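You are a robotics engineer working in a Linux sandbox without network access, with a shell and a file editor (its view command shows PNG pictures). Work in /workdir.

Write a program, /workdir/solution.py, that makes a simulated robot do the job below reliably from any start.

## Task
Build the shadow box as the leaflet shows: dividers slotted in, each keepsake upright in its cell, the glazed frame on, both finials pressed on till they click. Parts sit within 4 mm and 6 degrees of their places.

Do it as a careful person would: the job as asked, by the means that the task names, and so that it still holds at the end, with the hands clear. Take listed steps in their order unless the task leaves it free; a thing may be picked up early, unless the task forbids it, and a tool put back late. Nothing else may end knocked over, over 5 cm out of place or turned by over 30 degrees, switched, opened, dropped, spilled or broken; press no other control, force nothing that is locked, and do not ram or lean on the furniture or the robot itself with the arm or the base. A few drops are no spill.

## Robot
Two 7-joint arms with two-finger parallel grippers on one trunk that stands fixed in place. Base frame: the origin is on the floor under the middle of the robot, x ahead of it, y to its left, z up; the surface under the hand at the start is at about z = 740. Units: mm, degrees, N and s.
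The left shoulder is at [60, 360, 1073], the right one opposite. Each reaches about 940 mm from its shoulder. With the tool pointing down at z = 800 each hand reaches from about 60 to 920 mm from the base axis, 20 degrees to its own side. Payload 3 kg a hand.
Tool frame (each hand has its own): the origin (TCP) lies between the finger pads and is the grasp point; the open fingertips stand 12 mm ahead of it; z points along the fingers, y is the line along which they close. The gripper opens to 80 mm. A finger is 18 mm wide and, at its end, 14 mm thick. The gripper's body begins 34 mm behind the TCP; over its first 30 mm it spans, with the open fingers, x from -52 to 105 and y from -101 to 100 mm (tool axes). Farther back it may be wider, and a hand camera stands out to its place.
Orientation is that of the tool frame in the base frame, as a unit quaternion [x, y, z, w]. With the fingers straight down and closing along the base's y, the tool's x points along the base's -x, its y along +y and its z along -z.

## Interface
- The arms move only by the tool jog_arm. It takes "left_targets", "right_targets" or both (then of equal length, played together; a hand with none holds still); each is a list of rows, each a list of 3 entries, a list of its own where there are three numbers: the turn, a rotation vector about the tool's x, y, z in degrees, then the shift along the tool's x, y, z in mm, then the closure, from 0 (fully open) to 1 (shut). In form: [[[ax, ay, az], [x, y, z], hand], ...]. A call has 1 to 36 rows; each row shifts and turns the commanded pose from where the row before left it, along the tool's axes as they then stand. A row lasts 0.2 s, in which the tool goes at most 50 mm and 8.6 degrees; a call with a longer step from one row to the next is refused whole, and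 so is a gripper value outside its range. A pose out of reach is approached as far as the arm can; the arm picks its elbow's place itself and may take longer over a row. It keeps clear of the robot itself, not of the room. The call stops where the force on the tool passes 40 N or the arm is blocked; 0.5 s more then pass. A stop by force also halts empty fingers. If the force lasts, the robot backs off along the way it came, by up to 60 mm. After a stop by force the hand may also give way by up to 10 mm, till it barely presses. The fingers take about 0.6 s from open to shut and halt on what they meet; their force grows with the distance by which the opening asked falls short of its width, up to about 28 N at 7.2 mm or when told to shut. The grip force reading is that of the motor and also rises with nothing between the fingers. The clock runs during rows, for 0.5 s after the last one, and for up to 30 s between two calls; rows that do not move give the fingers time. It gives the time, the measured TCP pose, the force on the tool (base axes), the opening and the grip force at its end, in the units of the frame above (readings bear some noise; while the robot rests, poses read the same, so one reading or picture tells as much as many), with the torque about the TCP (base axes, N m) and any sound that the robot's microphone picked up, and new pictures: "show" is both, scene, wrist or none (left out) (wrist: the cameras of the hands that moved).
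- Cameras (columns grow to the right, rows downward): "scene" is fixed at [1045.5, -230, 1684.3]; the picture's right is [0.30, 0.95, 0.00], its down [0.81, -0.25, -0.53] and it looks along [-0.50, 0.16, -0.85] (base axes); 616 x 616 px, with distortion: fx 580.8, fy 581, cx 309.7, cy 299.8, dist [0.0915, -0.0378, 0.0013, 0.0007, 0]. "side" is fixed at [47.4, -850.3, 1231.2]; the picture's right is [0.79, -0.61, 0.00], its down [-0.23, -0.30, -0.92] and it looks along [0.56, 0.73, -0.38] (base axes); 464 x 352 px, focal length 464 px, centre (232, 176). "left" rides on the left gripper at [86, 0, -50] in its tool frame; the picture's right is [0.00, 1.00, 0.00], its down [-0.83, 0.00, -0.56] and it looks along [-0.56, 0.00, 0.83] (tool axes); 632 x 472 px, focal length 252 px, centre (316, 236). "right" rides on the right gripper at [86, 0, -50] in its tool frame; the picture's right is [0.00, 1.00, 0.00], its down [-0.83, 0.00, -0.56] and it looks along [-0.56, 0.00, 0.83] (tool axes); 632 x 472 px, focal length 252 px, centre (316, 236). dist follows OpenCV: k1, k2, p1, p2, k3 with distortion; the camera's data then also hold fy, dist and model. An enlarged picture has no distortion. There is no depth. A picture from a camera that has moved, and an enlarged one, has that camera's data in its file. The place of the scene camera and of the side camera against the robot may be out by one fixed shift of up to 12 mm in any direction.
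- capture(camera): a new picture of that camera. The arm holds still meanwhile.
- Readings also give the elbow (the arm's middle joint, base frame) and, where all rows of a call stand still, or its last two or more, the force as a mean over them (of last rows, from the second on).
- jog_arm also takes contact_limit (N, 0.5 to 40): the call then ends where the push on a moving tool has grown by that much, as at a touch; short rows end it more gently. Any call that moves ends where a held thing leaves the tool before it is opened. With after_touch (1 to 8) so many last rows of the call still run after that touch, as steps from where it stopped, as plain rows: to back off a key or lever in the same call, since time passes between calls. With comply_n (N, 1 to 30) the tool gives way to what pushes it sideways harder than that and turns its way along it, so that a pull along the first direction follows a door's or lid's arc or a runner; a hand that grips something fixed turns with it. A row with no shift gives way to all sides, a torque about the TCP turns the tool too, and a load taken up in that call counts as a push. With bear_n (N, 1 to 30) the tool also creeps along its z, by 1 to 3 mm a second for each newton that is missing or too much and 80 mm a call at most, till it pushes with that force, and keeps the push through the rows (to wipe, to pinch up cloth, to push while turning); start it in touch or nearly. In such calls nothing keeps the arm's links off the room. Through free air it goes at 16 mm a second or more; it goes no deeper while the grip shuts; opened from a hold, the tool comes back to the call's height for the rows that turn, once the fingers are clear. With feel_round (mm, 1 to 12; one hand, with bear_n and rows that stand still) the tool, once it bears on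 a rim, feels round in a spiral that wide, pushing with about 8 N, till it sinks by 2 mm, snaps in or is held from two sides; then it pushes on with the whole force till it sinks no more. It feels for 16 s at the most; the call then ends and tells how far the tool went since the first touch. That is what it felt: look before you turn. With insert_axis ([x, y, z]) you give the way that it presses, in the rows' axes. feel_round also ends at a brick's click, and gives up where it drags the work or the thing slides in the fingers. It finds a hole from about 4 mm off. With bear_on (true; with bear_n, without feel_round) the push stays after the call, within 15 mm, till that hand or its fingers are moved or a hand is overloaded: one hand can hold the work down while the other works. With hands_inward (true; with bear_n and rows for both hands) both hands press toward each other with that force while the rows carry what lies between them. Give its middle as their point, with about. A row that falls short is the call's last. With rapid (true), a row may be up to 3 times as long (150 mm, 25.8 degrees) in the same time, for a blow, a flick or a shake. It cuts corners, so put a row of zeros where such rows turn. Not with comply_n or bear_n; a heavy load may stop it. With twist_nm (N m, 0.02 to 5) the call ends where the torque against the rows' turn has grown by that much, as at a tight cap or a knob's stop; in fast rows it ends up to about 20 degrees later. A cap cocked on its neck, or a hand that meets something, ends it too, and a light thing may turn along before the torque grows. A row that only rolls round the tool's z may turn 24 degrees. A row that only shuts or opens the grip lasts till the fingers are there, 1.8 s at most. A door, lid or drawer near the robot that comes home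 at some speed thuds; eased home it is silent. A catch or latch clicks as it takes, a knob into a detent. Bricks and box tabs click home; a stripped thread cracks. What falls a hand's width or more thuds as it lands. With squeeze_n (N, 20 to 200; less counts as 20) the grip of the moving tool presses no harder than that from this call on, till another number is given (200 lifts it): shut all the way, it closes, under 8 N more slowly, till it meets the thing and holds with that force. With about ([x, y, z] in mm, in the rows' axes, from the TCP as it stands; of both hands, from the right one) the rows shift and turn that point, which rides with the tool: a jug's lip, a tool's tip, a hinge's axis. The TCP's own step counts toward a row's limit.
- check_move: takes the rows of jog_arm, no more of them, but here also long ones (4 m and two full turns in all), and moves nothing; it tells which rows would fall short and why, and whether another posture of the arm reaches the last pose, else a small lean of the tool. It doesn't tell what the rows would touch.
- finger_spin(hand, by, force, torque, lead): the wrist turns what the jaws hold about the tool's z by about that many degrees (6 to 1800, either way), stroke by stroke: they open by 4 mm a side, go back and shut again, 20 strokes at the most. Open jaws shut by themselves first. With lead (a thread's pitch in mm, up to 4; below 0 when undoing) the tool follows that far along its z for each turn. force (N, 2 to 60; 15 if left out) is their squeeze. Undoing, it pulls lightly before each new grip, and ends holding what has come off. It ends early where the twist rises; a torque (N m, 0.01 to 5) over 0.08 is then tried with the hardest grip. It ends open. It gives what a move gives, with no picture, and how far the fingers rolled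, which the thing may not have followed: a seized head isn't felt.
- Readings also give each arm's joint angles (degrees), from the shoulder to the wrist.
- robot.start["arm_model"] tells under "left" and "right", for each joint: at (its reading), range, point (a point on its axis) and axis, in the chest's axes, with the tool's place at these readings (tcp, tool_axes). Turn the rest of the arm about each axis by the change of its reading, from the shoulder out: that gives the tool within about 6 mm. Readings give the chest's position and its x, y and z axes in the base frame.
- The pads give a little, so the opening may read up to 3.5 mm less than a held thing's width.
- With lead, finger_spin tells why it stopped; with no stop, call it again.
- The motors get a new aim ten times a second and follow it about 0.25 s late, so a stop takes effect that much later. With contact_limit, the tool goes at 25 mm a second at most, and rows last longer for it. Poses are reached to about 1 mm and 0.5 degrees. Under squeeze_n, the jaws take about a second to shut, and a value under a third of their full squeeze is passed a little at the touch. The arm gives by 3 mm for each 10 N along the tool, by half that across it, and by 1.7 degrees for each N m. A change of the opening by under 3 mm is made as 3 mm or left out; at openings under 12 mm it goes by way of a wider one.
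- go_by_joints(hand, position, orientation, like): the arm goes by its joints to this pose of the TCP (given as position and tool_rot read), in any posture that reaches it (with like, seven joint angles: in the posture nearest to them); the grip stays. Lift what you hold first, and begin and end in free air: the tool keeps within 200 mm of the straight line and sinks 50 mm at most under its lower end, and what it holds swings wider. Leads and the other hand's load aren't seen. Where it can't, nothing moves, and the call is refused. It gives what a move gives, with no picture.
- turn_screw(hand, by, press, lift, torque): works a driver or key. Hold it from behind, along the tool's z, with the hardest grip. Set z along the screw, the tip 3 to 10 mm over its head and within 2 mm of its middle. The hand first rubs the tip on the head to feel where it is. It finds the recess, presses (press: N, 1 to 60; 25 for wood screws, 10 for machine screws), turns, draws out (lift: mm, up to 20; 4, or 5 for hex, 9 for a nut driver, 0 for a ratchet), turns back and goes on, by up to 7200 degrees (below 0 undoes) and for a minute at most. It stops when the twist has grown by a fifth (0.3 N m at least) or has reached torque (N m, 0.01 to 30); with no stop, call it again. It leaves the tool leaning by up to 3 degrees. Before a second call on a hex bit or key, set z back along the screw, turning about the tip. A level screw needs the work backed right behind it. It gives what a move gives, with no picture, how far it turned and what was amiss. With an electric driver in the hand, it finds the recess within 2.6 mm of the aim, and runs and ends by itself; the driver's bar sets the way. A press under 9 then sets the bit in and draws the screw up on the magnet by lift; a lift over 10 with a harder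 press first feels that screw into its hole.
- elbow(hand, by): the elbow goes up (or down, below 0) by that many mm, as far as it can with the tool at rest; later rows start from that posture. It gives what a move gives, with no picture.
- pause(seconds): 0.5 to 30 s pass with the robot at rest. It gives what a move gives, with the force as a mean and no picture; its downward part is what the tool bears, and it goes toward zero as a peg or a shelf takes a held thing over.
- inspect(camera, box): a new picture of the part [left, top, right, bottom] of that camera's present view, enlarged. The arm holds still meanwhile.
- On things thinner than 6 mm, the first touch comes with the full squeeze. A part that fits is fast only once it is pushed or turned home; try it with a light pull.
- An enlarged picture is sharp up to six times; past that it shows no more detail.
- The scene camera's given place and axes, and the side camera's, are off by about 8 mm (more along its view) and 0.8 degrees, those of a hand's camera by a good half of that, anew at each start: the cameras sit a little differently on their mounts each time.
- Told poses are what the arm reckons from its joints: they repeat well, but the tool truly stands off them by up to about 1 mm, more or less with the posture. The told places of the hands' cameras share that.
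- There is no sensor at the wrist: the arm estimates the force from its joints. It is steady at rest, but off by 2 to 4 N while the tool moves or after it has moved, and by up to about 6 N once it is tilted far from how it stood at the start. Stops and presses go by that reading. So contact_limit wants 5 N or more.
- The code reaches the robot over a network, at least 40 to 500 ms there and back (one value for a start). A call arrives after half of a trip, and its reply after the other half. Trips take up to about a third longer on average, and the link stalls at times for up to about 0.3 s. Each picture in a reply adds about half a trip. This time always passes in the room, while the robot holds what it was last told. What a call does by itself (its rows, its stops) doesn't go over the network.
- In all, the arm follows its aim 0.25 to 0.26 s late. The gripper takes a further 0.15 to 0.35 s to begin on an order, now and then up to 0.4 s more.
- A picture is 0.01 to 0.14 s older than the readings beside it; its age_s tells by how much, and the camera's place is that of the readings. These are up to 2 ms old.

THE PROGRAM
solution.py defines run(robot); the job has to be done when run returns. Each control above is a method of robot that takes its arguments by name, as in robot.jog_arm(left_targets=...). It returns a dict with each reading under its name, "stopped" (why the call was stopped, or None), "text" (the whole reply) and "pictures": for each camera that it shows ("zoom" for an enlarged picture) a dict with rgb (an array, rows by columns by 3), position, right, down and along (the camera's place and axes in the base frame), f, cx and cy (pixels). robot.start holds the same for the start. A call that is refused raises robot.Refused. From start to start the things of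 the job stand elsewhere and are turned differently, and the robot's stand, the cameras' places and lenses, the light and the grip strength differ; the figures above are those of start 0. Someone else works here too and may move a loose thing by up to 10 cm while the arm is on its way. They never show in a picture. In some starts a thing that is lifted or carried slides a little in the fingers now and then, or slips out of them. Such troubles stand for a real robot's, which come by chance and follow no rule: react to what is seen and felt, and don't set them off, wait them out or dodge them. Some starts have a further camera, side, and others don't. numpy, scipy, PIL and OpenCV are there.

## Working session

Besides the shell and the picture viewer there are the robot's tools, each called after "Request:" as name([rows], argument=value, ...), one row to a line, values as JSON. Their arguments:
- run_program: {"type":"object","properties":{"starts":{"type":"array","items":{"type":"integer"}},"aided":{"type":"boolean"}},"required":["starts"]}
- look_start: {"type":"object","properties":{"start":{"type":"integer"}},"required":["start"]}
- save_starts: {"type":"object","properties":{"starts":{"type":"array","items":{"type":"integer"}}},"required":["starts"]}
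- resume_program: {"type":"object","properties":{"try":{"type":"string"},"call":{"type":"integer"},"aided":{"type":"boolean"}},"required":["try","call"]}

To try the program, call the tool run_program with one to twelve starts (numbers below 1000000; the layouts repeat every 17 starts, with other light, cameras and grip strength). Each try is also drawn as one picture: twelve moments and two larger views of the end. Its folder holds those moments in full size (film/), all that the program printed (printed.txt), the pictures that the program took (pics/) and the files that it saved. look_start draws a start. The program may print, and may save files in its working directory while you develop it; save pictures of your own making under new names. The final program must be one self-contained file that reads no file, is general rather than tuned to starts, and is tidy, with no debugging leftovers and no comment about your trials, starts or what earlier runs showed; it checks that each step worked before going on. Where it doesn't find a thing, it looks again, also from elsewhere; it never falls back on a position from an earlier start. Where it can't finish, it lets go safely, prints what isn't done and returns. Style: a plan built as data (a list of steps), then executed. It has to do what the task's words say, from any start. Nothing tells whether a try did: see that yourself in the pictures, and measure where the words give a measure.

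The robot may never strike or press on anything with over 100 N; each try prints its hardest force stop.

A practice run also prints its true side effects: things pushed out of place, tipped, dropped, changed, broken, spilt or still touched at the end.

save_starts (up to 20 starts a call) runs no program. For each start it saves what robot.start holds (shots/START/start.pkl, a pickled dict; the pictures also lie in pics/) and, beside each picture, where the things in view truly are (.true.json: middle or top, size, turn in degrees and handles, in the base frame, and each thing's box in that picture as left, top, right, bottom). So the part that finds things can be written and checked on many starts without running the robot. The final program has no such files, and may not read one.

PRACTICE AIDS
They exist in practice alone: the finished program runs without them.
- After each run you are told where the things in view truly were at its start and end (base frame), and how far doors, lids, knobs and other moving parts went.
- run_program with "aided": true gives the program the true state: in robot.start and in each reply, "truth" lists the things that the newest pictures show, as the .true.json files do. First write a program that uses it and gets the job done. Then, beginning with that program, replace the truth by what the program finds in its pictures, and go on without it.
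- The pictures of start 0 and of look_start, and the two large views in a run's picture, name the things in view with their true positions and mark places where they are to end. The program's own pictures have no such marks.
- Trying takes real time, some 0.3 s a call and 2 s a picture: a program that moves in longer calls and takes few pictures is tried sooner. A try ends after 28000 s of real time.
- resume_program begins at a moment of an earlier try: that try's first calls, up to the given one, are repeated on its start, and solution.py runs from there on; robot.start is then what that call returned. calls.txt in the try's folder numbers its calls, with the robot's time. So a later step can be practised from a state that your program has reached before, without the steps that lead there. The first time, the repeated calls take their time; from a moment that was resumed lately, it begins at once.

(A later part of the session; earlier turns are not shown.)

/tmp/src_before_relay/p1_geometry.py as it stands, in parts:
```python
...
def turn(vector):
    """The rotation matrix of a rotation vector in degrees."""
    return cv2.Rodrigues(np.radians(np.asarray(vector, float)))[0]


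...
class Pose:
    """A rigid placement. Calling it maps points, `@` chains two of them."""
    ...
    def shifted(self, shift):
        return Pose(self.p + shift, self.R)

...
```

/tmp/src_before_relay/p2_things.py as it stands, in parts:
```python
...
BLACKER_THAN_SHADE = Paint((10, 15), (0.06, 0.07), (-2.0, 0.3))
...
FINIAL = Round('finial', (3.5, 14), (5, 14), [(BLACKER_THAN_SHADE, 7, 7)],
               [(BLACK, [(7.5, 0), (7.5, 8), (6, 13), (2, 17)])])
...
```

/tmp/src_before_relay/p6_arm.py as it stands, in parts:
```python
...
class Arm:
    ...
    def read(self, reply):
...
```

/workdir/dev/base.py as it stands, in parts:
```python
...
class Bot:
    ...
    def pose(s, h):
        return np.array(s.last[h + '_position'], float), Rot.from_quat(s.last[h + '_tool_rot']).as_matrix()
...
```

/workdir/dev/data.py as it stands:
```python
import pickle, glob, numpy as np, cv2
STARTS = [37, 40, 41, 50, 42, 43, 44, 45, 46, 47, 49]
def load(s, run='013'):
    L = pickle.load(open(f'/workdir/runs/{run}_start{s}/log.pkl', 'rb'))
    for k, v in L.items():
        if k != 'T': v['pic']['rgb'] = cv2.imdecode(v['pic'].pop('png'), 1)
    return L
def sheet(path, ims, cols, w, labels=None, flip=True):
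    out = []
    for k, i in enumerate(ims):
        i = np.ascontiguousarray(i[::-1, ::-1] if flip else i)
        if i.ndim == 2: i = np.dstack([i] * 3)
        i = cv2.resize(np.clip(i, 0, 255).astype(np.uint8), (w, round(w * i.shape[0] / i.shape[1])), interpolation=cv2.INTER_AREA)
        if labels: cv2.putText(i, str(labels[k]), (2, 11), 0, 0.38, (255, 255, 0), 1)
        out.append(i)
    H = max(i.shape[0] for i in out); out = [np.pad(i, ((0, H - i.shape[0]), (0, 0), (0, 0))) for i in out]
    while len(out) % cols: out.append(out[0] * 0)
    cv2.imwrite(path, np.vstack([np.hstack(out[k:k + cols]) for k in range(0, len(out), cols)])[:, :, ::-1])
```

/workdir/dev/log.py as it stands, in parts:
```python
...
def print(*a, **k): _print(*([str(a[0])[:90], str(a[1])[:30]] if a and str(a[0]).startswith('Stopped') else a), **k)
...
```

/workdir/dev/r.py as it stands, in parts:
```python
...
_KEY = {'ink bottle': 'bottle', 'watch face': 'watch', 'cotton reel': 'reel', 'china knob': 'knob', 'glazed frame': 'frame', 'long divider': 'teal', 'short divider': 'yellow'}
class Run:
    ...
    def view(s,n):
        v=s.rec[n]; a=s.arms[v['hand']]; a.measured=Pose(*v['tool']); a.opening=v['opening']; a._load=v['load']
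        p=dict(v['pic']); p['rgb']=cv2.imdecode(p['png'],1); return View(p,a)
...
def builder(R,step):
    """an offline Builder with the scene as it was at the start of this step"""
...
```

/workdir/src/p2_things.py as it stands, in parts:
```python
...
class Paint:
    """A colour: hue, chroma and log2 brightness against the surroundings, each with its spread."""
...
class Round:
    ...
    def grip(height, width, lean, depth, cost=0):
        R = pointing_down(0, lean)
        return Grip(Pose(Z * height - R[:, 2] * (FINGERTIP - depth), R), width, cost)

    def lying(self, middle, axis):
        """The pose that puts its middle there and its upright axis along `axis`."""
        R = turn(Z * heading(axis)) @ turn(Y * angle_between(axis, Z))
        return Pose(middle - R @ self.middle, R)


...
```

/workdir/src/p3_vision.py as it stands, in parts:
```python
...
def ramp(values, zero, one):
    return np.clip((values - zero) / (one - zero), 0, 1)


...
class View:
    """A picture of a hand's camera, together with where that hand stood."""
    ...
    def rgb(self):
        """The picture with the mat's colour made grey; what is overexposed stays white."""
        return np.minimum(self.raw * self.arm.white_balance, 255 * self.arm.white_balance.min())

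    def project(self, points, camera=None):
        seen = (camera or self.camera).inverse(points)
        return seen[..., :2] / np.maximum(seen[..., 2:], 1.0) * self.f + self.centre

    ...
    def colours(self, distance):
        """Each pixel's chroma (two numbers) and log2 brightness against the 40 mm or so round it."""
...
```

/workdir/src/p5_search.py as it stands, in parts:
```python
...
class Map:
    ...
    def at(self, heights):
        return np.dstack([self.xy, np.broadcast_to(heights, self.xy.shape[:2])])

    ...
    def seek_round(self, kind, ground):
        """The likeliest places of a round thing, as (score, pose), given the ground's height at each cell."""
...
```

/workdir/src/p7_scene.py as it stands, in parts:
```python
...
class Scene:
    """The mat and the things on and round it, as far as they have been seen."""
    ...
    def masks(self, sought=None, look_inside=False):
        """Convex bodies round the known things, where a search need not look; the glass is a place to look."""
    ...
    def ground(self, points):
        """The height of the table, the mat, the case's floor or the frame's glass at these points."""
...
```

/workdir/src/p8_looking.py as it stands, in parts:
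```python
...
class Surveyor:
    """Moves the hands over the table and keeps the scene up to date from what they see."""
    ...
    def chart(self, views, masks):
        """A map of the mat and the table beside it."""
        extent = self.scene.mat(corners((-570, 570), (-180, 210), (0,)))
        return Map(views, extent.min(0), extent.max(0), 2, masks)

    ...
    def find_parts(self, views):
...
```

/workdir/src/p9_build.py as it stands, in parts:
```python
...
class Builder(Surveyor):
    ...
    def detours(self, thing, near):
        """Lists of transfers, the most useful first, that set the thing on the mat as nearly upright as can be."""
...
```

```bash
cd /workdir; ls runs | tr '\n' ' '; (timeout 560 python dev/t3.py finial 042_start170 042_start171 042_start172 042_start173 042_start175 042_start177 042_start178 042_start180 > /tmp/fin.txt 2>&1 &) ; timeout 560 python dev/t3.py up 042_start171 042_start172 042_start178 035_start160 035_start161 035_start164 > /tmp/up.txt 2>&1; sleep 5; cat /tmp/fin.txt; grep -c ok /tmp/up.txt; grep BAD /tmp/up.txt; tail -3 /tmp/up.txt
```

```text
002_start1 003_start1 004_start1 005_start1 006_start1 007_start1 008_start1 009_start1 010_start1 011_start1 012_start20 012_start23 012_start33 013_start37 013_start40 013_start41 013_start42 013_start43 013_start44 013_start45 013_start46 013_start47 013_start49 013_start50 014_start12 015_start1 016_start1 017_start1 018_start1 019_start102 019_start104 019_start105 019_start106 019_start107 019_start108 019_start109 019_start110 019_start111 019_start112 019_start117 019_start118 020_start119 020_start120 020_start121 020_start123 020_start124 020_start125 020_start126 020_start127 020_start128 020_start129 020_start131 020_start132 021_start132 022_start132 023_start132 024_start129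 025_start136 025_start137 025_start138 025_start139 025_start140 025_start141 025_start142 025_start143 025_start144 025_start147 025_start149 025_start150 026_start150 027_start150 028_start150 029_start150 030_start150 031_start150 032_start150 033_start150 034_start150 035_start154 035_start155 035_start158 035_start159 035_start160 035_start161 035_start164 035_start166 035_start167 035_start169 036_start169 037_start169 038_start169 039_start164 040_start164 041_start154 042_start170 042_start171 042_start172 042_start173 042_start175 042_start177 042_start178 042_start180 170 1063 finial tt 0 free 6 -> 0 [-0.7  1.5  0.2] 2s ok
171 2977 finial tt 0 free 5 -> 0 [-0.1 -0.3 -0.2] 2s ok
172 1146 finial tt 0 free 5 -> 0 [-0.4  1.   0.1] 2s ok
173 1724 finial tt 0 free 4 -> 0 [-0.7 -0.4 -0.4] 2s ok
175 1781 finial tt 0 free 4 -> 0 [0.7 0.8 0.5] 2s ok
178 1680 finial tt 0 free 10 -> 0 [1.8 0.4 0.3] 2s ok
178 1737 finial tt 104 free 8 -> 107 [1.5 0.5 0. ] 2s ok
178 1769 finial tt 104 free 38 -> 107 [0.3 0.7 0. ] 2s ok
178 1820 finial tt 90 free 95 -> 90 [1.4 0.3 0.5] 2s ok
178 1851 finial tt 90 free 89 -> 90 [1.1 0.3 0.5] 2s ok
180 1229 finial tt 0 free 5 -> 0 [0.6 0.  0.1] 2s ok
98
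161 584 china  tt 0 free 0 -> 0 [-0.6 -0.2  0.5] 2s ok
161 591 cog tt 14 free 9 -> 14 [0.1 0.2 0.1] 2s ok
161 628 cog tt 0 free 2 -> 0 [-0.8 -0.4 -0. ] 2s ok
```

```bash
cd /workdir; cat /tmp/up.txt | awk '{print}' | tail -50; cat > /tmp/s1.py <<'E'
exec(open('dev/r.py').read())
# initial search on logged runs
for name in sys.argv[1:]:
    R=Run(name); n0=R.L['states'][0][0]
    ns=[n for n in sorted(R.rec) if n<=n0]
    vs=[R.view(n) for n in ns]
    wide=[(n,v) for n,v in zip(ns,vs) if v.f<260]
    S=Surveyor.__new__(Surveyor); S.scene=sc=Scene(); st=R.L['states'][0][1]; sc.mat=Pose(*st['mat']); sc.case.pose=Pose(*st['things'][0][0])
    t0=time.time(); S.find_parts([v for n,v in wide]); out=[]
    truth={}
    for n in ns:
        for t in R.rec[n]['truth'] or []: truth[t['name']]=t
    for p in sc.parts:
        key=_KEY.get(p.kind.name,p.kind.name); ts=[t for k,t in truth.items() if key in k]
        if p.pose is None: out.append(f'{p.kind.name}: NONE'); continue
        if not ts: continue
        d=min(np.linalg.norm((p.middle-t['centre'])[:2]) for t in ts)
        if d>8: out.append(f'{p.kind.name}: {d:.0f}')
    print(name,len(wide),f'{time.time()-t0:.0f}s',out,flush=True)
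E
(timeout 550 python /tmp/s1.py $(ls runs | grep -E '^(042|035)') > /tmp/a.txt 2>&1 &); timeout 550 python /tmp/s1.py $(ls runs | grep -E '^(025)') ; sleep 60; cat /tmp/a.txt
```

```text
178 965 thimbl tt 0 free 1 -> 0 [ 0.1  0.1 -0.1] 1s ok
178 1125 thimbl tt 0 free 2 -> 0 [ 1.   0.9 -0. ] 1s ok
178 1160 thimbl tt 0 free 5 -> 0 [1.5 0.4 0.3] 1s ok
178 1167 rose tt 0 free 8 -> 0 [ 1.5  0.2 -0.2] 2s ok
178 1202 rose tt 0 free 10 -> 0 [ 2.2  0.8 -0.3] 2s ok
178 1209 toadst tt 0 free 1 -> 0 [1.  0.3 0.4] 2s ok
178 1248 toadst tt 0 free 3 -> 0 [0.4 0.1 0.1] 2s ok
178 1256 nest tt 0 free 2 -> 0 [ 0.2  0.3 -0.7] 2s ok
178 1491 nest tt 0 free 0 -> 0 [ 1.2 -0.1  0. ] 2s ok
178 1522 china  tt 0 free 0 -> 0 [1.3 0.3 0.3] 2s ok
178 1559 china  tt 0 free 0 -> 0 [1.3 0.9 0.3] 2s ok
178 1593 china  tt 0 free 2 -> 0 [1.5 0.6 0.9] 2s ok
178 1600 cog tt 14 free 11 -> 14 [1.6 0.9 0.2] 2s ok
178 1633 cog tt 0 free 2 -> 0 [ 0.6  0.1 -0. ] 2s ok
160 248 ink bo tt 0 free 0 -> 0 [0.2 0.  0.7] 1s ok
160 286 ink bo tt 0 free 1 -> 0 [ 0.1 -0.2  0.7] 1s ok
160 294 watch  tt 25 free 24 -> 22 [ 0.1 -0.  -0.1] 2s ok
160 330 watch  tt 0 free 2 -> 0 [0.  0.1 0.4] 1s ok
160 337 cotton tt 18 free 17 -> 17 [0.2 0.1 0.1] 1s ok
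160 373 cotton tt 0 free 1 -> 0 [ 0.7 -0.9  0.4] 2s ok
160 416 thimbl tt 0 free 1 -> 0 [ 0.2 -0.3  0. ] 1s ok
160 453 thimbl tt 0 free 1 -> 0 [ 0.5 -0.3  0.3] 1s ok
160 462 rose tt 0 free 5 -> 0 [ 1.4 -0.2 -0.3] 3s ok
160 500 rose tt 0 free 1 -> 0 [ 1.6 -1.   0.2] 2s ok
160 509 toadst tt 0 free 0 -> 0 [ 0.2 -0.1 -0. ] 2s ok
160 546 toadst tt 0 free 0 -> 0 [0.6 0.1 0.5] 2s ok
160 554 nest tt 0 free 0 -> 0 [0.3 0.3 0. ] 2s ok
160 591 nest tt 0 free 1 -> 0 [ 0.7 -0.6  0. ] 2s ok
160 600 china  tt 0 free 1 -> 0 [ 1.  -0.1  0.4] 2s ok
160 634 china  tt 0 free 0 -> 0 [ 0.9 -0.3  0.9] 2s ok
160 641 cog tt 0 free 6 -> 0 [ 0.9 -0.2 -0. ] 2s ok
160 678 cog tt 0 free 3 -> 0 [ 0.9 -0.2 -0.5] 2s ok
161 238 ink bo tt 0 free 0 -> 0 [ 0.2 -0.1  0.5] 2s ok
161 276 ink bo tt 0 free 0 -> 0 [-0.5 -0.4  1.1] 2s ok
161 285 watch  tt 0 free 3 -> 0 [-0.5 -0.1  0.4] 1s ok
161 321 watch  tt 0 free 2 -> 0 [0.  0.4 0.1] 1s ok
161 328 cotton tt 28 free 152 -> 28 [ 0.6 -0.5 -0.8] 2s ok
161 366 cotton tt 0 free 1 -> 0 [0.1 0.1 0.5] 2s ok
161 374 thimbl tt 0 free 2 -> 0 [ 0.  -0.  -0.3] 1s ok
161 411 thimbl tt 0 free 2 -> 0 [-1.1  0.4  0.3] 1s ok
161 418 rose tt 0 free 3 -> 0 [-0.2  0.3 -0.3] 3s ok
161 454 rose tt 0 free 4 -> 0 [-0.9 -0.5 -0. ] 2s ok
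161 461 toadst tt 0 free 0 -> 0 [-0.7  0.1  0. ] 2s ok
161 496 toadst tt 0 free 0 -> 0 [0.4 0.3 0.1] 2s ok
161 504 nest tt 0 free 2 -> 0 [ 0.1  0.  -0.6] 2s ok
161 542 nest tt 0 free 2 -> 0 [-1.2  0.1  0. ] 2s ok
161 549 china  tt 0 free 1 -> 0 [-0.6  0.1  0.5] 2s ok
161 584 china  tt 0 free 0 -> 0 [-0.6 -0.2  0.5] 2s ok
161 591 cog tt 14 free 9 -> 14 [0.1 0.2 0.1] 2s ok
161 628 cog tt 0 free 2 -> 0 [-0.8 -0.4 -0. ] 2s ok
025_start136 13 16s ['long divider: 35', 'short divider: 35', 'finial: 175']
025_start137 13 16s ['long divider: 35', 'short divider: 35', 'finial: 86']
025_start138 13 15s ['long divider: 36', 'short divider: 36', 'finial: 53']
025_start139 13 15s ['long divider: 34', 'short divider: 36', 'finial: 142']
025_start140 13 16s ['long divider: 33', 'short divider: 33', 'finial: 179']
025_start141 17 19s ['long divider: 33', 'short divider: 33', 'finial: 436']
025_start142 13 17s ['long divider: 35', 'short divider: 35', 'finial: 225']
025_start143 13 17s ['long divider: 33', 'short divider: 33', 'finial: 122']
025_start144 13 17s ['long divider: 35', 'short divider: 35', 'finial: 674']
025_start147 13 17s ['long divider: 34', 'short divider: 34', 'finial: 221']
025_start149 13 17s ['long divider: 32', 'short divider: 34', 'finial: 139']
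025_start150 13 17s ['long divider: 34', 'short divider: 34', 'finial: 94']
035_start154 13 16s ['long divider: 33', 'short divider: 35', 'finial: 83']
035_start155 13 16s ['long divider: 34', 'short divider: 34', 'finial: 54']
035_start158 13 15s ['long divider: 33', 'short divider: 33', 'finial: 437']
035_start159 13 15s ['long divider: 34', 'short divider: 36', 'finial: 223']
035_start160 13 16s ['long divider: 33', 'short divider: 35', 'finial: 121']
035_start161 13 18s ['long divider: 34', 'short divider: 36', 'finial: 108']
035_start164 13 17s ['long divider: 33', 'short divider: 35', 'finial: 223']
035_start166 13 17s ['long divider: 34', 'short divider: 34', 'finial: 141']
035_start167 13 17s ['long divider: 35', 'short divider: 37', 'finial: 95']
035_start169 13 18s ['long divider: 34', 'short divider: 36', 'toadstool: 14', 'finial: 194']
042_start170 13 17s ['long divider: 35', 'short divider: 35', 'finial: 174']
042_start171 13 17s ['long divider: 33', 'short divider: 33', 'finial: 84']
042_start172 13 17s ['long divider: 34', 'short divider: 34', 'finial: 52']
042_start173 13 18s ['long divider: 34', 'short divider: 36', 'finial: 142']
042_start175 17 19s ['long divider: 33', 'short divider: 35', 'finial: 436']
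```

```bash
cd /workdir; cat /tmp/a.txt | tail -3; cat > /tmp/s2.py <<'E'
exec(open('dev/r.py').read())
for name,ns in (('042_start170',(1163,1165)),('042_start172',(1190,1192)),('042_start173',(1816,1818)),('042_start177',(1076,1078))):
    R=Run(name); k=max(s for s in R.L['states'] if R.L['states'][s][0]<ns[0]); S,th=builder(R,k); sc=S.scene
    vs=[R.view(n) for n in ns]; th.astray=True
    tr=[t for t in R.rec[ns[0]]['truth'] if 'finial' in t['name']]
    print(name,k,[(t['name'],t['centre'],t['tilt']) for t in tr], 'frame',sc.frame.pose.p)
    for inside in (0,1):
        ch=S.chart(vs,sc.masks(th,inside))
        for s,p in ch.seek_round(FINIAL,sc.ground(ch.at(0)))[:4]: print('   ',inside,round(float(s),2),p.p)
E
python /tmp/s2.py
```

```text
042_start172 13 17s ['long divider: 34', 'short divider: 34', 'finial: 52']
042_start173 13 18s ['long divider: 34', 'short divider: 36', 'finial: 142']
042_start175 17 19s ['long divider: 33', 'short divider: 35', 'finial: 436']
042_start170 15 [('black finial', [639.0, -149.0, 803.0], 0)] frame [635.6 -45.4 782. ]
    0 0.56 [ 680.6 -130.5  784.6]
    0 0.46 [ 570.6 -132.5  784.6]
    0 0.34 [ 596.6 -130.5  784.6]
    0 0.33 [506.6  21.5 748. ]
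    1 0.56 [ 680.6 -130.5  784.6]
    1 0.46 [ 570.6 -132.5  784.6]
    1 0.34 [ 596.6 -130.5  784.6]
    1 0.33 [506.6  21.5 748. ]
042_start172 15 [('black finial', [606.0, 40.0, 792.0], 90)] frame [587.    3.5 782. ]
    0 0.61 [627.8 -75.6 784.6]
    0 0.5 [521.8 -75.6 784.6]
    0 0.49 [639.8  90.4 784.6]
    0 0.39 [547.8 -75.6 784.6]
    1 0.61 [627.8 -75.6 784.6]
    1 0.5 [521.8 -75.6 784.6]
    1 0.49 [639.8  90.4 784.6]
    1 0.39 [547.8 -75.6 784.6]
042_start173 15 [('black finial', [528.0, -74.0, 803.0], 0)] frame [630.6 -77.8 782. ]
    0 0.56 [ 705.9 -152.7  784.6]
    0 0.44 [ 693.9 -126.7  784.6]
    0 0.39 [545.9  45.3 748. ]
    0 0.39 [ 675.9 -152.7  784.6]
    1 0.56 [ 705.9 -152.7  784.6]
    1 0.44 [ 693.9 -126.7  784.6]
    1 0.39 [545.9  45.3 748. ]
    1 0.39 [ 675.9 -152.7  784.6]
042_start177 14 [('black finial', [427.0, -181.0, 756.0], 0)] frame [593.6   3.6 782. ]
    0 0.38 [551.7 -31.6 784.6]
    0 0.25 [521.7 -77.6 784.6]
    0 0.2 [553.7 -81.6 784.6]
    0 0.18 [521.7 -19.6 784.6]
    1 0.38 [551.7 -31.6 784.6]
    1 0.25 [521.7 -77.6 784.6]
    1 0.2 [553.7 -81.6 784.6]
    1 0.18 [521.7 -19.6 784.6]
```

```bash
cd /workdir; cat > /tmp/s3.py <<'E'
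exec(open('dev/r.py').read())
ims=[]
for name,ns in (('042_start170',(1163,1165)),('042_start172',(1190,1192)),('042_start173',(1816,1818)),('042_start177',(1076,1078))):
    R=Run(name)
    for n in ns:
        v=R.view(n); im=v.rgb.clip(0,255).astype(np.uint8); c=v.project(np.array([600,-20,785.])).astype(int)
        ims.append(cv2.resize(im[60:380,120:520],None,fx=1.2,fy=1.2))
cv2.imwrite('view/a.png',np.vstack([np.hstack(ims[:4]),np.hstack(ims[4:])])[...,::-1])
E
python /tmp/s3.py
```

```text
(no output)
```

View /workdir/view/a.png

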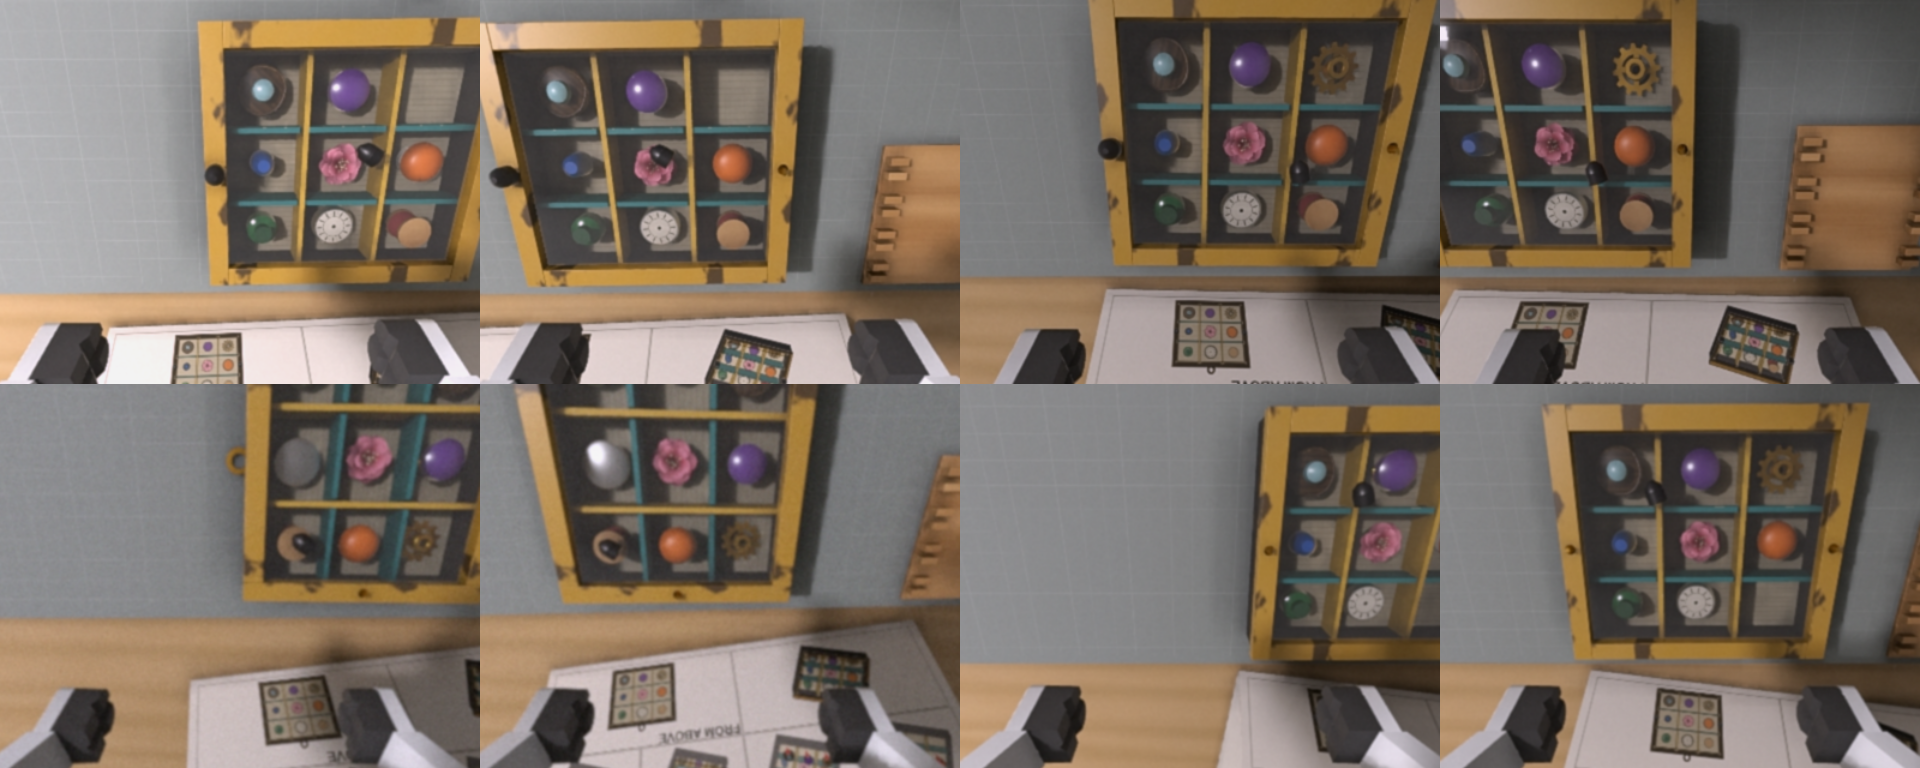

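```bash
cd /workdir; cat > /tmp/s3.py <<'E'
exec(open('dev/r.py').read())
ims=[]
for name,ns in (('042_start170',(1163,1165)),('042_start172',(1190,1192)),('042_start173',(1816,1818)),('042_start177',(1076,1078))):
    R=Run(name)
    for n in ns:
        v=R.view(n); top=v.rgb.max(2); L=np.log2((top+4)/(np.median(top)+4))
        c=v.colours(130)[...,2]
        im=np.dstack([(-L/3).clip(0,1)*255]*3).astype(np.uint8)
        im=cv2.applyColorMap(im,cv2.COLORMAP_JET)
        ims.append(cv2.resize(im[60:380,120:520],None,fx=1.2,fy=1.2))
cv2.imwrite('view/a.png',np.vstack([np.hstack(ims[:4]),np.hstack(ims[4:])]))
E
python /tmp/s3.py
```

```text
(no output)
```

View /workdir/view/a.png

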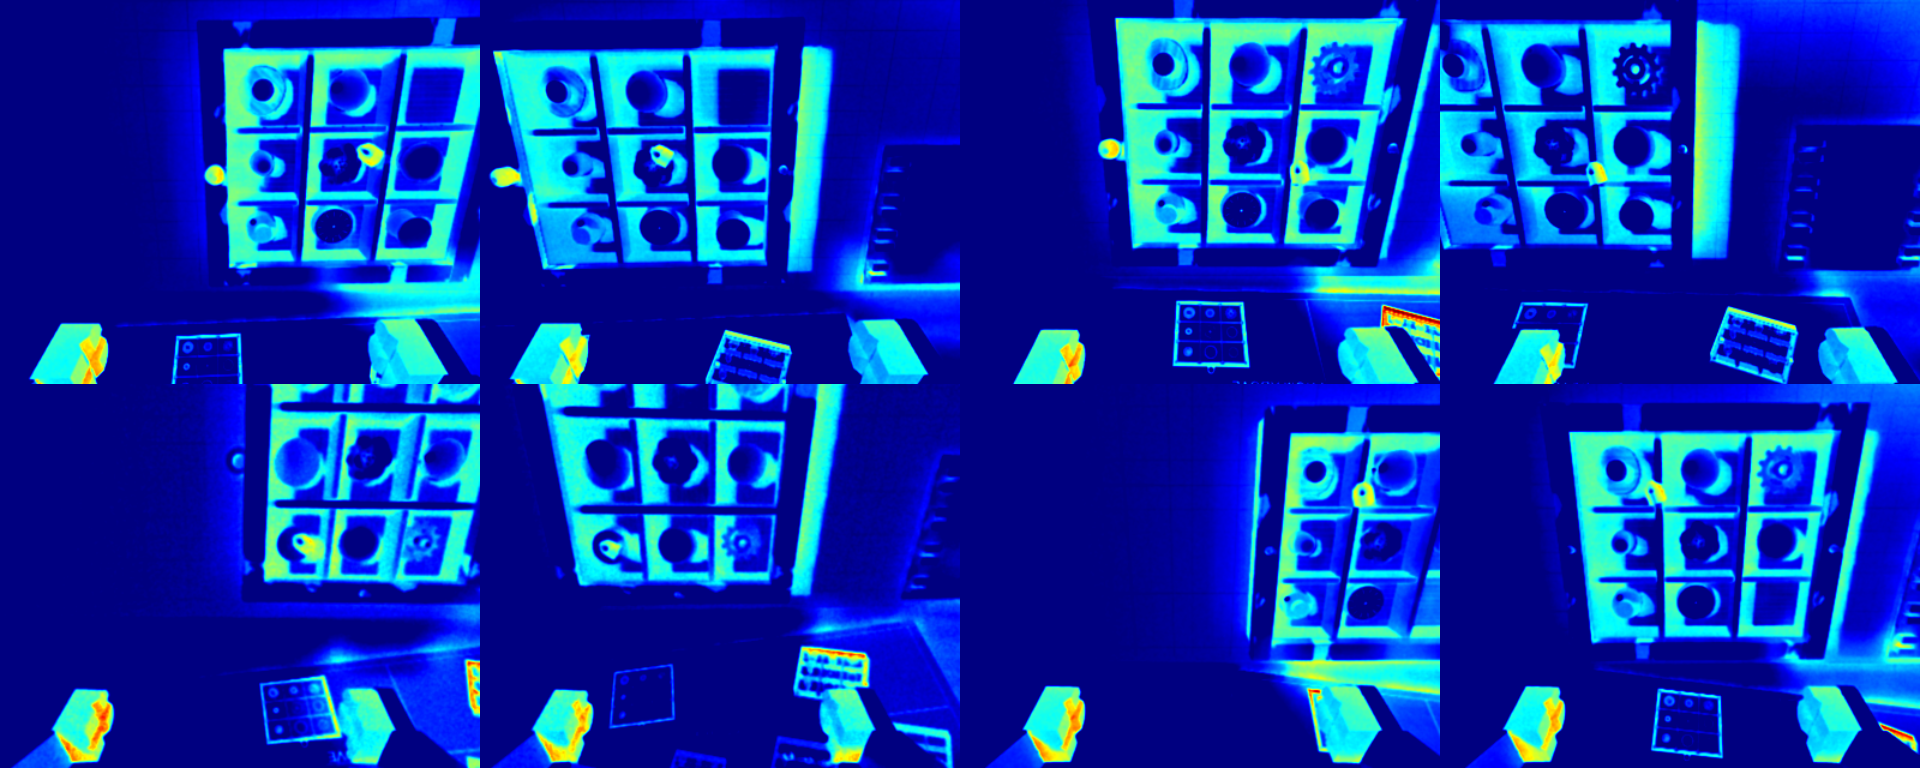

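```bash
cd /workdir; cat > /tmp/s4.py <<'E'
exec(open('dev/r.py').read())
from scipy.ndimage import percentile_filter
PCT=float(sys.argv[1]); A0,A1=float(sys.argv[2]),float(sys.argv[3])
_col=View.colours
def colours(self,distance):
    c=_col(self,distance); top=self.rgb.max(2); shrink=min(1.0, distance / self.f / 4)
    small=cv2.resize(top,None,fx=shrink,fy=shrink,interpolation=cv2.INTER_AREA)
    shade=cv2.resize(percentile_filter(small,PCT,21),tuple(self.size))
    return np.dstack([c,np.log2((top+4)/(shade+4))])
View.colours=colours
_m=Paint.misfit; Paint.misfit=lambda s,c:_m(s,c[...,:3])
class Bl:
    def match(s,c): return Paint((10, 15), (0.05, 0.06), (-1.6, 0.45)).match(c)*ramp(c[...,3],A0,A1)
FINIAL.marks=[(Bl(),7,7),(BLACKER_THAN_SHADE,7,7)][:int(sys.argv[4])]
for name,ns in (('042_start170',(1163,1165)),('042_start172',(1190,1192)),('042_start173',(1816,1818)),('042_start177',(1076,1078))):
    R=Run(name); k=max(s for s in R.L['states'] if R.L['states'][s][0]<ns[0]); S,th=builder(R,k); sc=S.scene
    vs=[R.view(n) for n in ns]; th.astray=True
    ch=S.chart(vs,sc.masks(th,0))
    print(name,[(round(float(s),2),*p.p.round()) for s,p in ch.seek_round(FINIAL,sc.ground(ch.at(0)))[:3]])
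for name in sys.argv[5:]:
    R=Run(name); n0,st=R.L['states'][0]
    vs=[v for v in (R.view(n) for n in sorted(R.rec) if n<=n0) if v.f<260]
    S,th=builder(R,0); sc=S.scene; fin=[p.pose.p for p in sc.parts[14:] if p.pose]
    for p in sc.parts:
        if isinstance(p.kind,Round): p.pose=None
    ch=S.chart(vs,sc.masks())
    print(name,[(round(float(s),2),'F' if min(np.linalg.norm((p.p-f)[:2]) for f in fin)<10 else '') for s,p in ch.seek_round(FINIAL,sc.ground(ch.at(0)))[:4]],flush=True)
E
(python /tmp/s4.py 15 0 -0.3 1 $(ls runs | grep -E '^(042|035)') | sed 's/np.float64//g' > /tmp/a.txt &);  python /tmp/s4.py 15 0 -0.3 2 $(ls runs | grep -E '^(042|035)') | sed 's/np.float64//g'; sleep 3; cat /tmp/a.txt
```

```text
042_start170 [(0.65, (681.0), (-130.0), (785.0)), (0.62, (571.0), (-132.0), (785.0)), (0.57, (625.0), (-32.0), (785.0))]
042_start172 [(0.68, (628.0), (-76.0), (785.0)), (0.56, (522.0), (-76.0), (785.0)), (0.49, (608.0), (42.0), (785.0))]
042_start173 [(0.71, (614.0), (-151.0), (785.0)), (0.61, (676.0), (-153.0), (785.0)), (0.61, (706.0), (-153.0), (785.0))]
042_start177 [(0.56, (552.0), (-32.0), (785.0)), (0.49, (604.0), (-82.0), (785.0)), (0.36, (524.0), (-80.0), (785.0))]
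035_start154 [(0.88, 'F'), (0.87, 'F'), (0.65, ''), (0.62, '')]
035_start155 [(0.86, 'F'), (0.83, 'F'), (0.6, ''), (0.52, '')]
035_start158 [(0.87, 'F'), (0.71, 'F'), (0.63, ''), (0.57, '')]
035_start159 [(0.87, 'F'), (0.84, 'F'), (0.62, ''), (0.61, '')]
035_start160 [(0.89, 'F'), (0.88, 'F'), (0.61, ''), (0.54, '')]
035_start161 [(0.61, 'F'), (0.59, ''), (0.58, ''), (0.5, '')]
035_start164 [(0.87, 'F'), (0.69, 'F'), (0.56, ''), (0.54, '')]
035_start166 [(0.65, 'F'), (0.52, 'F'), (0.5, ''), (0.48, '')]
035_start167 [(0.91, 'F'), (0.83, 'F'), (0.61, ''), (0.52, '')]
035_start169 [(0.87, 'F'), (0.85, 'F'), (0.6, ''), (0.59, '')]
042_start170 [(0.86, 'F'), (0.73, 'F'), (0.67, ''), (0.6, '')]
042_start171 [(0.86, 'F'), (0.85, 'F'), (0.61, ''), (0.56, '')]
042_start172 [(0.88, 'F'), (0.86, 'F'), (0.62, ''), (0.62, '')]
042_start173 [(0.88, 'F'), (0.85, 'F'), (0.63, ''), (0.56, '')]
042_start175 [(0.88, 'F'), (0.76, 'F'), (0.6, ''), (0.57, '')]
042_start177 [(0.89, 'F'), (0.87, 'F'), (0.58, ''), (0.56, '')]
042_start178 [(0.6, 'F'), (0.58, ''), (0.57, ''), (0.48, '')]
042_start180 [(0.85, 'F'), (0.81, 'F'), (0.57, ''), (0.56, '')]
042_start170 [(0.7, (681.0), (-130.0), (785.0)), (0.69, (625.0), (-32.0), (785.0)), (0.67, (571.0), (-132.0), (785.0))]
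042_start172 [(0.7, (628.0), (-76.0), (785.0)), (0.59, (522.0), (-76.0), (785.0)), (0.53, (610.0), (42.0), (785.0))]
042_start173 [(0.9, (614.0), (-151.0), (785.0)), (0.72, (676.0), (-153.0), (785.0)), (0.65, (742.0), (45.0), (748.0))]
042_start177 [(0.64, (604.0), (-82.0), (785.0)), (0.63, (554.0), (-32.0), (785.0)), (0.47, (574.0), (-82.0), (785.0))]
035_start154 [(0.9, 'F'), (0.89, 'F'), (0.73, ''), (0.66, '')]
035_start155 [(0.87, 'F'), (0.85, 'F'), (0.68, ''), (0.62, '')]
035_start158 [(0.88, 'F'), (0.76, ''), (0.74, ''), (0.72, 'F')]
035_start159 [(0.89, 'F'), (0.84, 'F'), (0.76, ''), (0.62, '')]
035_start160 [(0.9, 'F'), (0.89, 'F'), (0.7, ''), (0.62, '')]
035_start161 [(0.72, ''), (0.65, ''), (0.63, ''), (0.62, 'F')]
035_start164 [(0.88, 'F'), (0.72, ''), (0.71, ''), (0.69, 'F')]
035_start166 [(0.66, ''), (0.64, 'F'), (0.63, ''), (0.56, '')]
035_start167 [(0.92, 'F'), (0.85, 'F'), (0.68, ''), (0.63, '')]
035_start169 [(0.9, 'F'), (0.84, 'F'), (0.76, ''), (0.67, '')]
042_start170 [(0.87, 'F'), (0.73, 'F'), (0.73, ''), (0.69, '')]
042_start171 [(0.87, 'F'), (0.87, 'F'), (0.67, ''), (0.64, '')]
042_start172 [(0.88, 'F'), (0.87, 'F'), (0.66, ''), (0.64, '')]
042_start173 [(0.88, 'F'), (0.87, 'F'), (0.67, ''), (0.67, '')]
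042_start175 [(0.89, 'F'), (0.76, 'F'), (0.73, ''), (0.72, '')]
042_start177 [(0.9, 'F'), (0.88, 'F'), (0.74, ''), (0.7, '')]
042_start178 [(0.72, ''), (0.64, ''), (0.62, 'F'), (0.6, '')]
042_start180 [(0.87, 'F'), (0.81, 'F'), (0.72, ''), (0.72, '')]
```

```bash
cd /workdir; L="035_start158 035_start161 035_start164 035_start166 042_start170 042_start175 042_start178"; (python /tmp/s4.py 4 0.05 -0.25 1 $L | sed 's/np.float64//g' > /tmp/a.txt;  sed 's/^FINIAL.marks=.*//' /tmp/s4.py > /tmp/s5.py; python /tmp/s5.py 4 0.05 -0.25 1 $L | sed 's/np.float64//g' >> /tmp/a.txt ) &  python /tmp/s4.py 4 0.05 -0.25 2 $L | sed 's/np.float64//g'; python /tmp/s4.py 7 0 -0.3 1 $L | sed 's/np.float64//g'; wait; cat /tmp/a.txt
```

```text
042_start170 [(0.55, (625.0), (-32.0), (785.0)), (0.35, (507.0), (22.0), (748.0)), (0.32, (571.0), (-132.0), (785.0))]
042_start172 [(0.52, (628.0), (-76.0), (785.0)), (0.52, (608.0), (42.0), (785.0)), (0.42, (628.0), (124.0), (748.0))]
042_start173 [(0.57, (706.0), (-153.0), (785.0)), (0.44, (694.0), (-127.0), (785.0)), (0.35, (678.0), (-153.0), (785.0))]
042_start177 [(0.51, (552.0), (-32.0), (785.0)), (0.27, (554.0), (-82.0), (785.0)), (0.25, (522.0), (-78.0), (785.0))]
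035_start158 [(0.88, 'F'), (0.54, 'F'), (0.46, ''), (0.35, '')]
035_start161 [(0.55, ''), (0.49, 'F'), (0.44, 'F'), (0.4, '')]
035_start164 [(0.77, 'F'), (0.53, 'F'), (0.49, ''), (0.36, '')]
035_start166 [(0.61, 'F'), (0.37, 'F'), (0.33, ''), (0.26, '')]
042_start170 [(0.9, 'F'), (0.66, 'F'), (0.64, ''), (0.45, '')]
042_start175 [(0.89, 'F'), (0.5, 'F'), (0.43, ''), (0.38, '')]
042_start178 [(0.55, 'F'), (0.46, ''), (0.41, ''), (0.39, 'F')]
042_start170 [(0.65, (625.0), (-32.0), (785.0)), (0.36, (507.0), (22.0), (748.0)), (0.35, (759.0), (316.0), (748.0))]
042_start172 [(0.56, (608.0), (42.0), (785.0)), (0.54, (660.0), (124.0), (748.0)), (0.48, (628.0), (-76.0), (785.0))]
042_start173 [(0.65, (706.0), (-153.0), (785.0)), (0.59, (678.0), (-153.0), (785.0)), (0.44, (694.0), (-127.0), (785.0))]
042_start177 [(0.58, (552.0), (-32.0), (785.0)), (0.56, (604.0), (-82.0), (785.0)), (0.33, (554.0), (-82.0), (785.0))]
035_start158 [(0.89, 'F'), (0.65, ''), (0.58, 'F'), (0.56, '')]
035_start161 [(0.56, ''), (0.56, ''), (0.52, 'F'), (0.46, '')]
035_start164 [(0.86, 'F'), (0.7, ''), (0.61, 'F'), (0.53, '')]
035_start166 [(0.61, 'F'), (0.51, ''), (0.44, ''), (0.43, 'F')]
042_start170 [(0.9, 'F'), (0.69, 'F'), (0.65, ''), (0.54, '')]
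042_start175 [(0.9, 'F'), (0.67, ''), (0.56, 'F'), (0.51, '')]
042_start178 [(0.59, 'F'), (0.52, ''), (0.45, ''), (0.43, '')]
042_start170 [(0.66, (625.0), (-32.0), (785.0)), (0.36, (507.0), (22.0), (748.0)), (0.27, (571.0), (-132.0), (785.0))]
042_start172 [(0.57, (608.0), (42.0), (785.0)), (0.49, (628.0), (-76.0), (785.0)), (0.44, (628.0), (124.0), (748.0))]
042_start173 [(0.58, (706.0), (-153.0), (785.0)), (0.43, (694.0), (-127.0), (785.0)), (0.37, (678.0), (-153.0), (785.0))]
042_start177 [(0.57, (554.0), (-30.0), (785.0)), (0.31, (554.0), (-82.0), (785.0)), (0.3, (604.0), (-82.0), (785.0))]
035_start158 [(0.89, 'F'), (0.52, ''), (0.48, 'F'), (0.38, '')]
035_start161 [(0.56, ''), (0.46, 'F'), (0.4, ''), (0.4, 'F')]
035_start164 [(0.76, 'F'), (0.49, ''), (0.48, 'F'), (0.48, '')]
035_start166 [(0.59, 'F'), (0.35, ''), (0.32, 'F'), (0.28, '')]
042_start170 [(0.91, 'F'), (0.65, 'F'), (0.64, ''), (0.53, '')]
042_start175 [(0.9, 'F'), (0.51, ''), (0.41, 'F'), (0.41, '')]
042_start178 [(0.55, 'F'), (0.45, ''), (0.42, ''), (0.36, '')]
042_start170 [(0.56, (681.0), (-130.0), (785.0)), (0.46, (571.0), (-132.0), (785.0)), (0.34, (597.0), (-130.0), (785.0))]
042_start172 [(0.61, (628.0), (-76.0), (785.0)), (0.5, (522.0), (-76.0), (785.0)), (0.49, (640.0), (90.0), (785.0))]
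042_start173 [(0.56, (706.0), (-153.0), (785.0)), (0.44, (694.0), (-127.0), (785.0)), (0.39, (546.0), (45.0), (748.0))]
042_start177 [(0.38, (552.0), (-32.0), (785.0)), (0.25, (522.0), (-78.0), (785.0)), (0.2, (554.0), (-82.0), (785.0))]
035_start158 [(0.86, 'F'), (0.73, 'F'), (0.38, ''), (0.35, '')]
035_start161 [(0.6, 'F'), (0.58, 'F'), (0.55, ''), (0.4, '')]
035_start164 [(0.83, 'F'), (0.72, 'F'), (0.49, ''), (0.35, '')]
035_start166 [(0.66, 'F'), (0.53, 'F'), (0.33, ''), (0.32, '')]
042_start170 [(0.89, 'F'), (0.73, 'F'), (0.64, ''), (0.47, '')]
042_start175 [(0.87, 'F'), (0.77, 'F'), (0.37, ''), (0.34, '')]
042_start178 [(0.55, 'F'), (0.54, ''), (0.53, 'F'), (0.38, '')]
```

```bash
cd /workdir; cat > /tmp/s6.py <<'E'
exec(open('dev/r.py').read())
R=Run('042_start178'); S,th=builder(R,14); sc=S.scene
for where in ((500,200,748),(520,-250,748),(420,-60,748),(*(sc.frame.pose.p[:2]+(20,20)),784.6)):
  for yaw in (0,70,200):
    for tilt in (90,107):
        pose=FINIAL.lying(np.array(where,float),turn(Z*yaw)@turn(Y*tilt)@Z); pose=pose.shifted(Z*(where[2]-pose(FINIAL.points)[:,2].min())); th.pose=pose
        t0=time.time(); out=[]
        for ts in S.detours(th,th.middle):
            if ts: t=ts[0]; out.append(f'{t.arm.name} cost {t.cost:.0f} tilt-> {(t.put@t.grip.pose.inverse).tilt:.0f} drop {t.drop} picktilt {180-t.pick.tilt:.0f} puttilt {180-t.put.tilt:.0f}'); break
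            out.append('-')
        print(where,yaw,tilt,out,f'{time.time()-t0:.0f}s',flush=True)
E
timeout 570 python /tmp/s6.py | sed 's/np.float64//g'
```

```text
(500, 200, 748) 0 90 ['left cost 58 tilt-> 20 drop 4 picktilt 20 puttilt 50'] 75s
(500, 200, 748) 0 107 ['left cost 69 tilt-> 30 drop 4 picktilt 29 puttilt 48'] 59s
(500, 200, 748) 70 90 ['left cost 55 tilt-> 20 drop 4 picktilt 20 puttilt 50'] 41s
(500, 200, 748) 70 107 ['left cost 67 tilt-> 30 drop 4 picktilt 29 puttilt 48'] 34s
(500, 200, 748) 200 90 ['left cost 53 tilt-> 20 drop 4 picktilt 20 puttilt 50'] 73s
(500, 200, 748) 200 107 ['left cost 64 tilt-> 30 drop 4 picktilt 29 puttilt 48'] 58s
(520, -250, 748) 0 90 ['right cost 68 tilt-> 40 drop 2 picktilt 4 puttilt 46'] 38s
(520, -250, 748) 0 107 ['right cost 79 tilt-> 50 drop 4 picktilt 5 puttilt 52'] 28s
(520, -250, 748) 70 90 ['right cost 62 tilt-> 30 drop 4 picktilt 20 puttilt 40'] 21s
(520, -250, 748) 70 107 ['right cost 70 tilt-> 40 drop 2 picktilt 29 puttilt 38'] 15s
(520, -250, 748) 200 90 ['right cost 52 tilt-> 20 drop 4 picktilt 20 puttilt 50'] 55s
(520, -250, 748) 200 107 ['right cost 64 tilt-> 30 drop 4 picktilt 29 puttilt 48'] 44s
```

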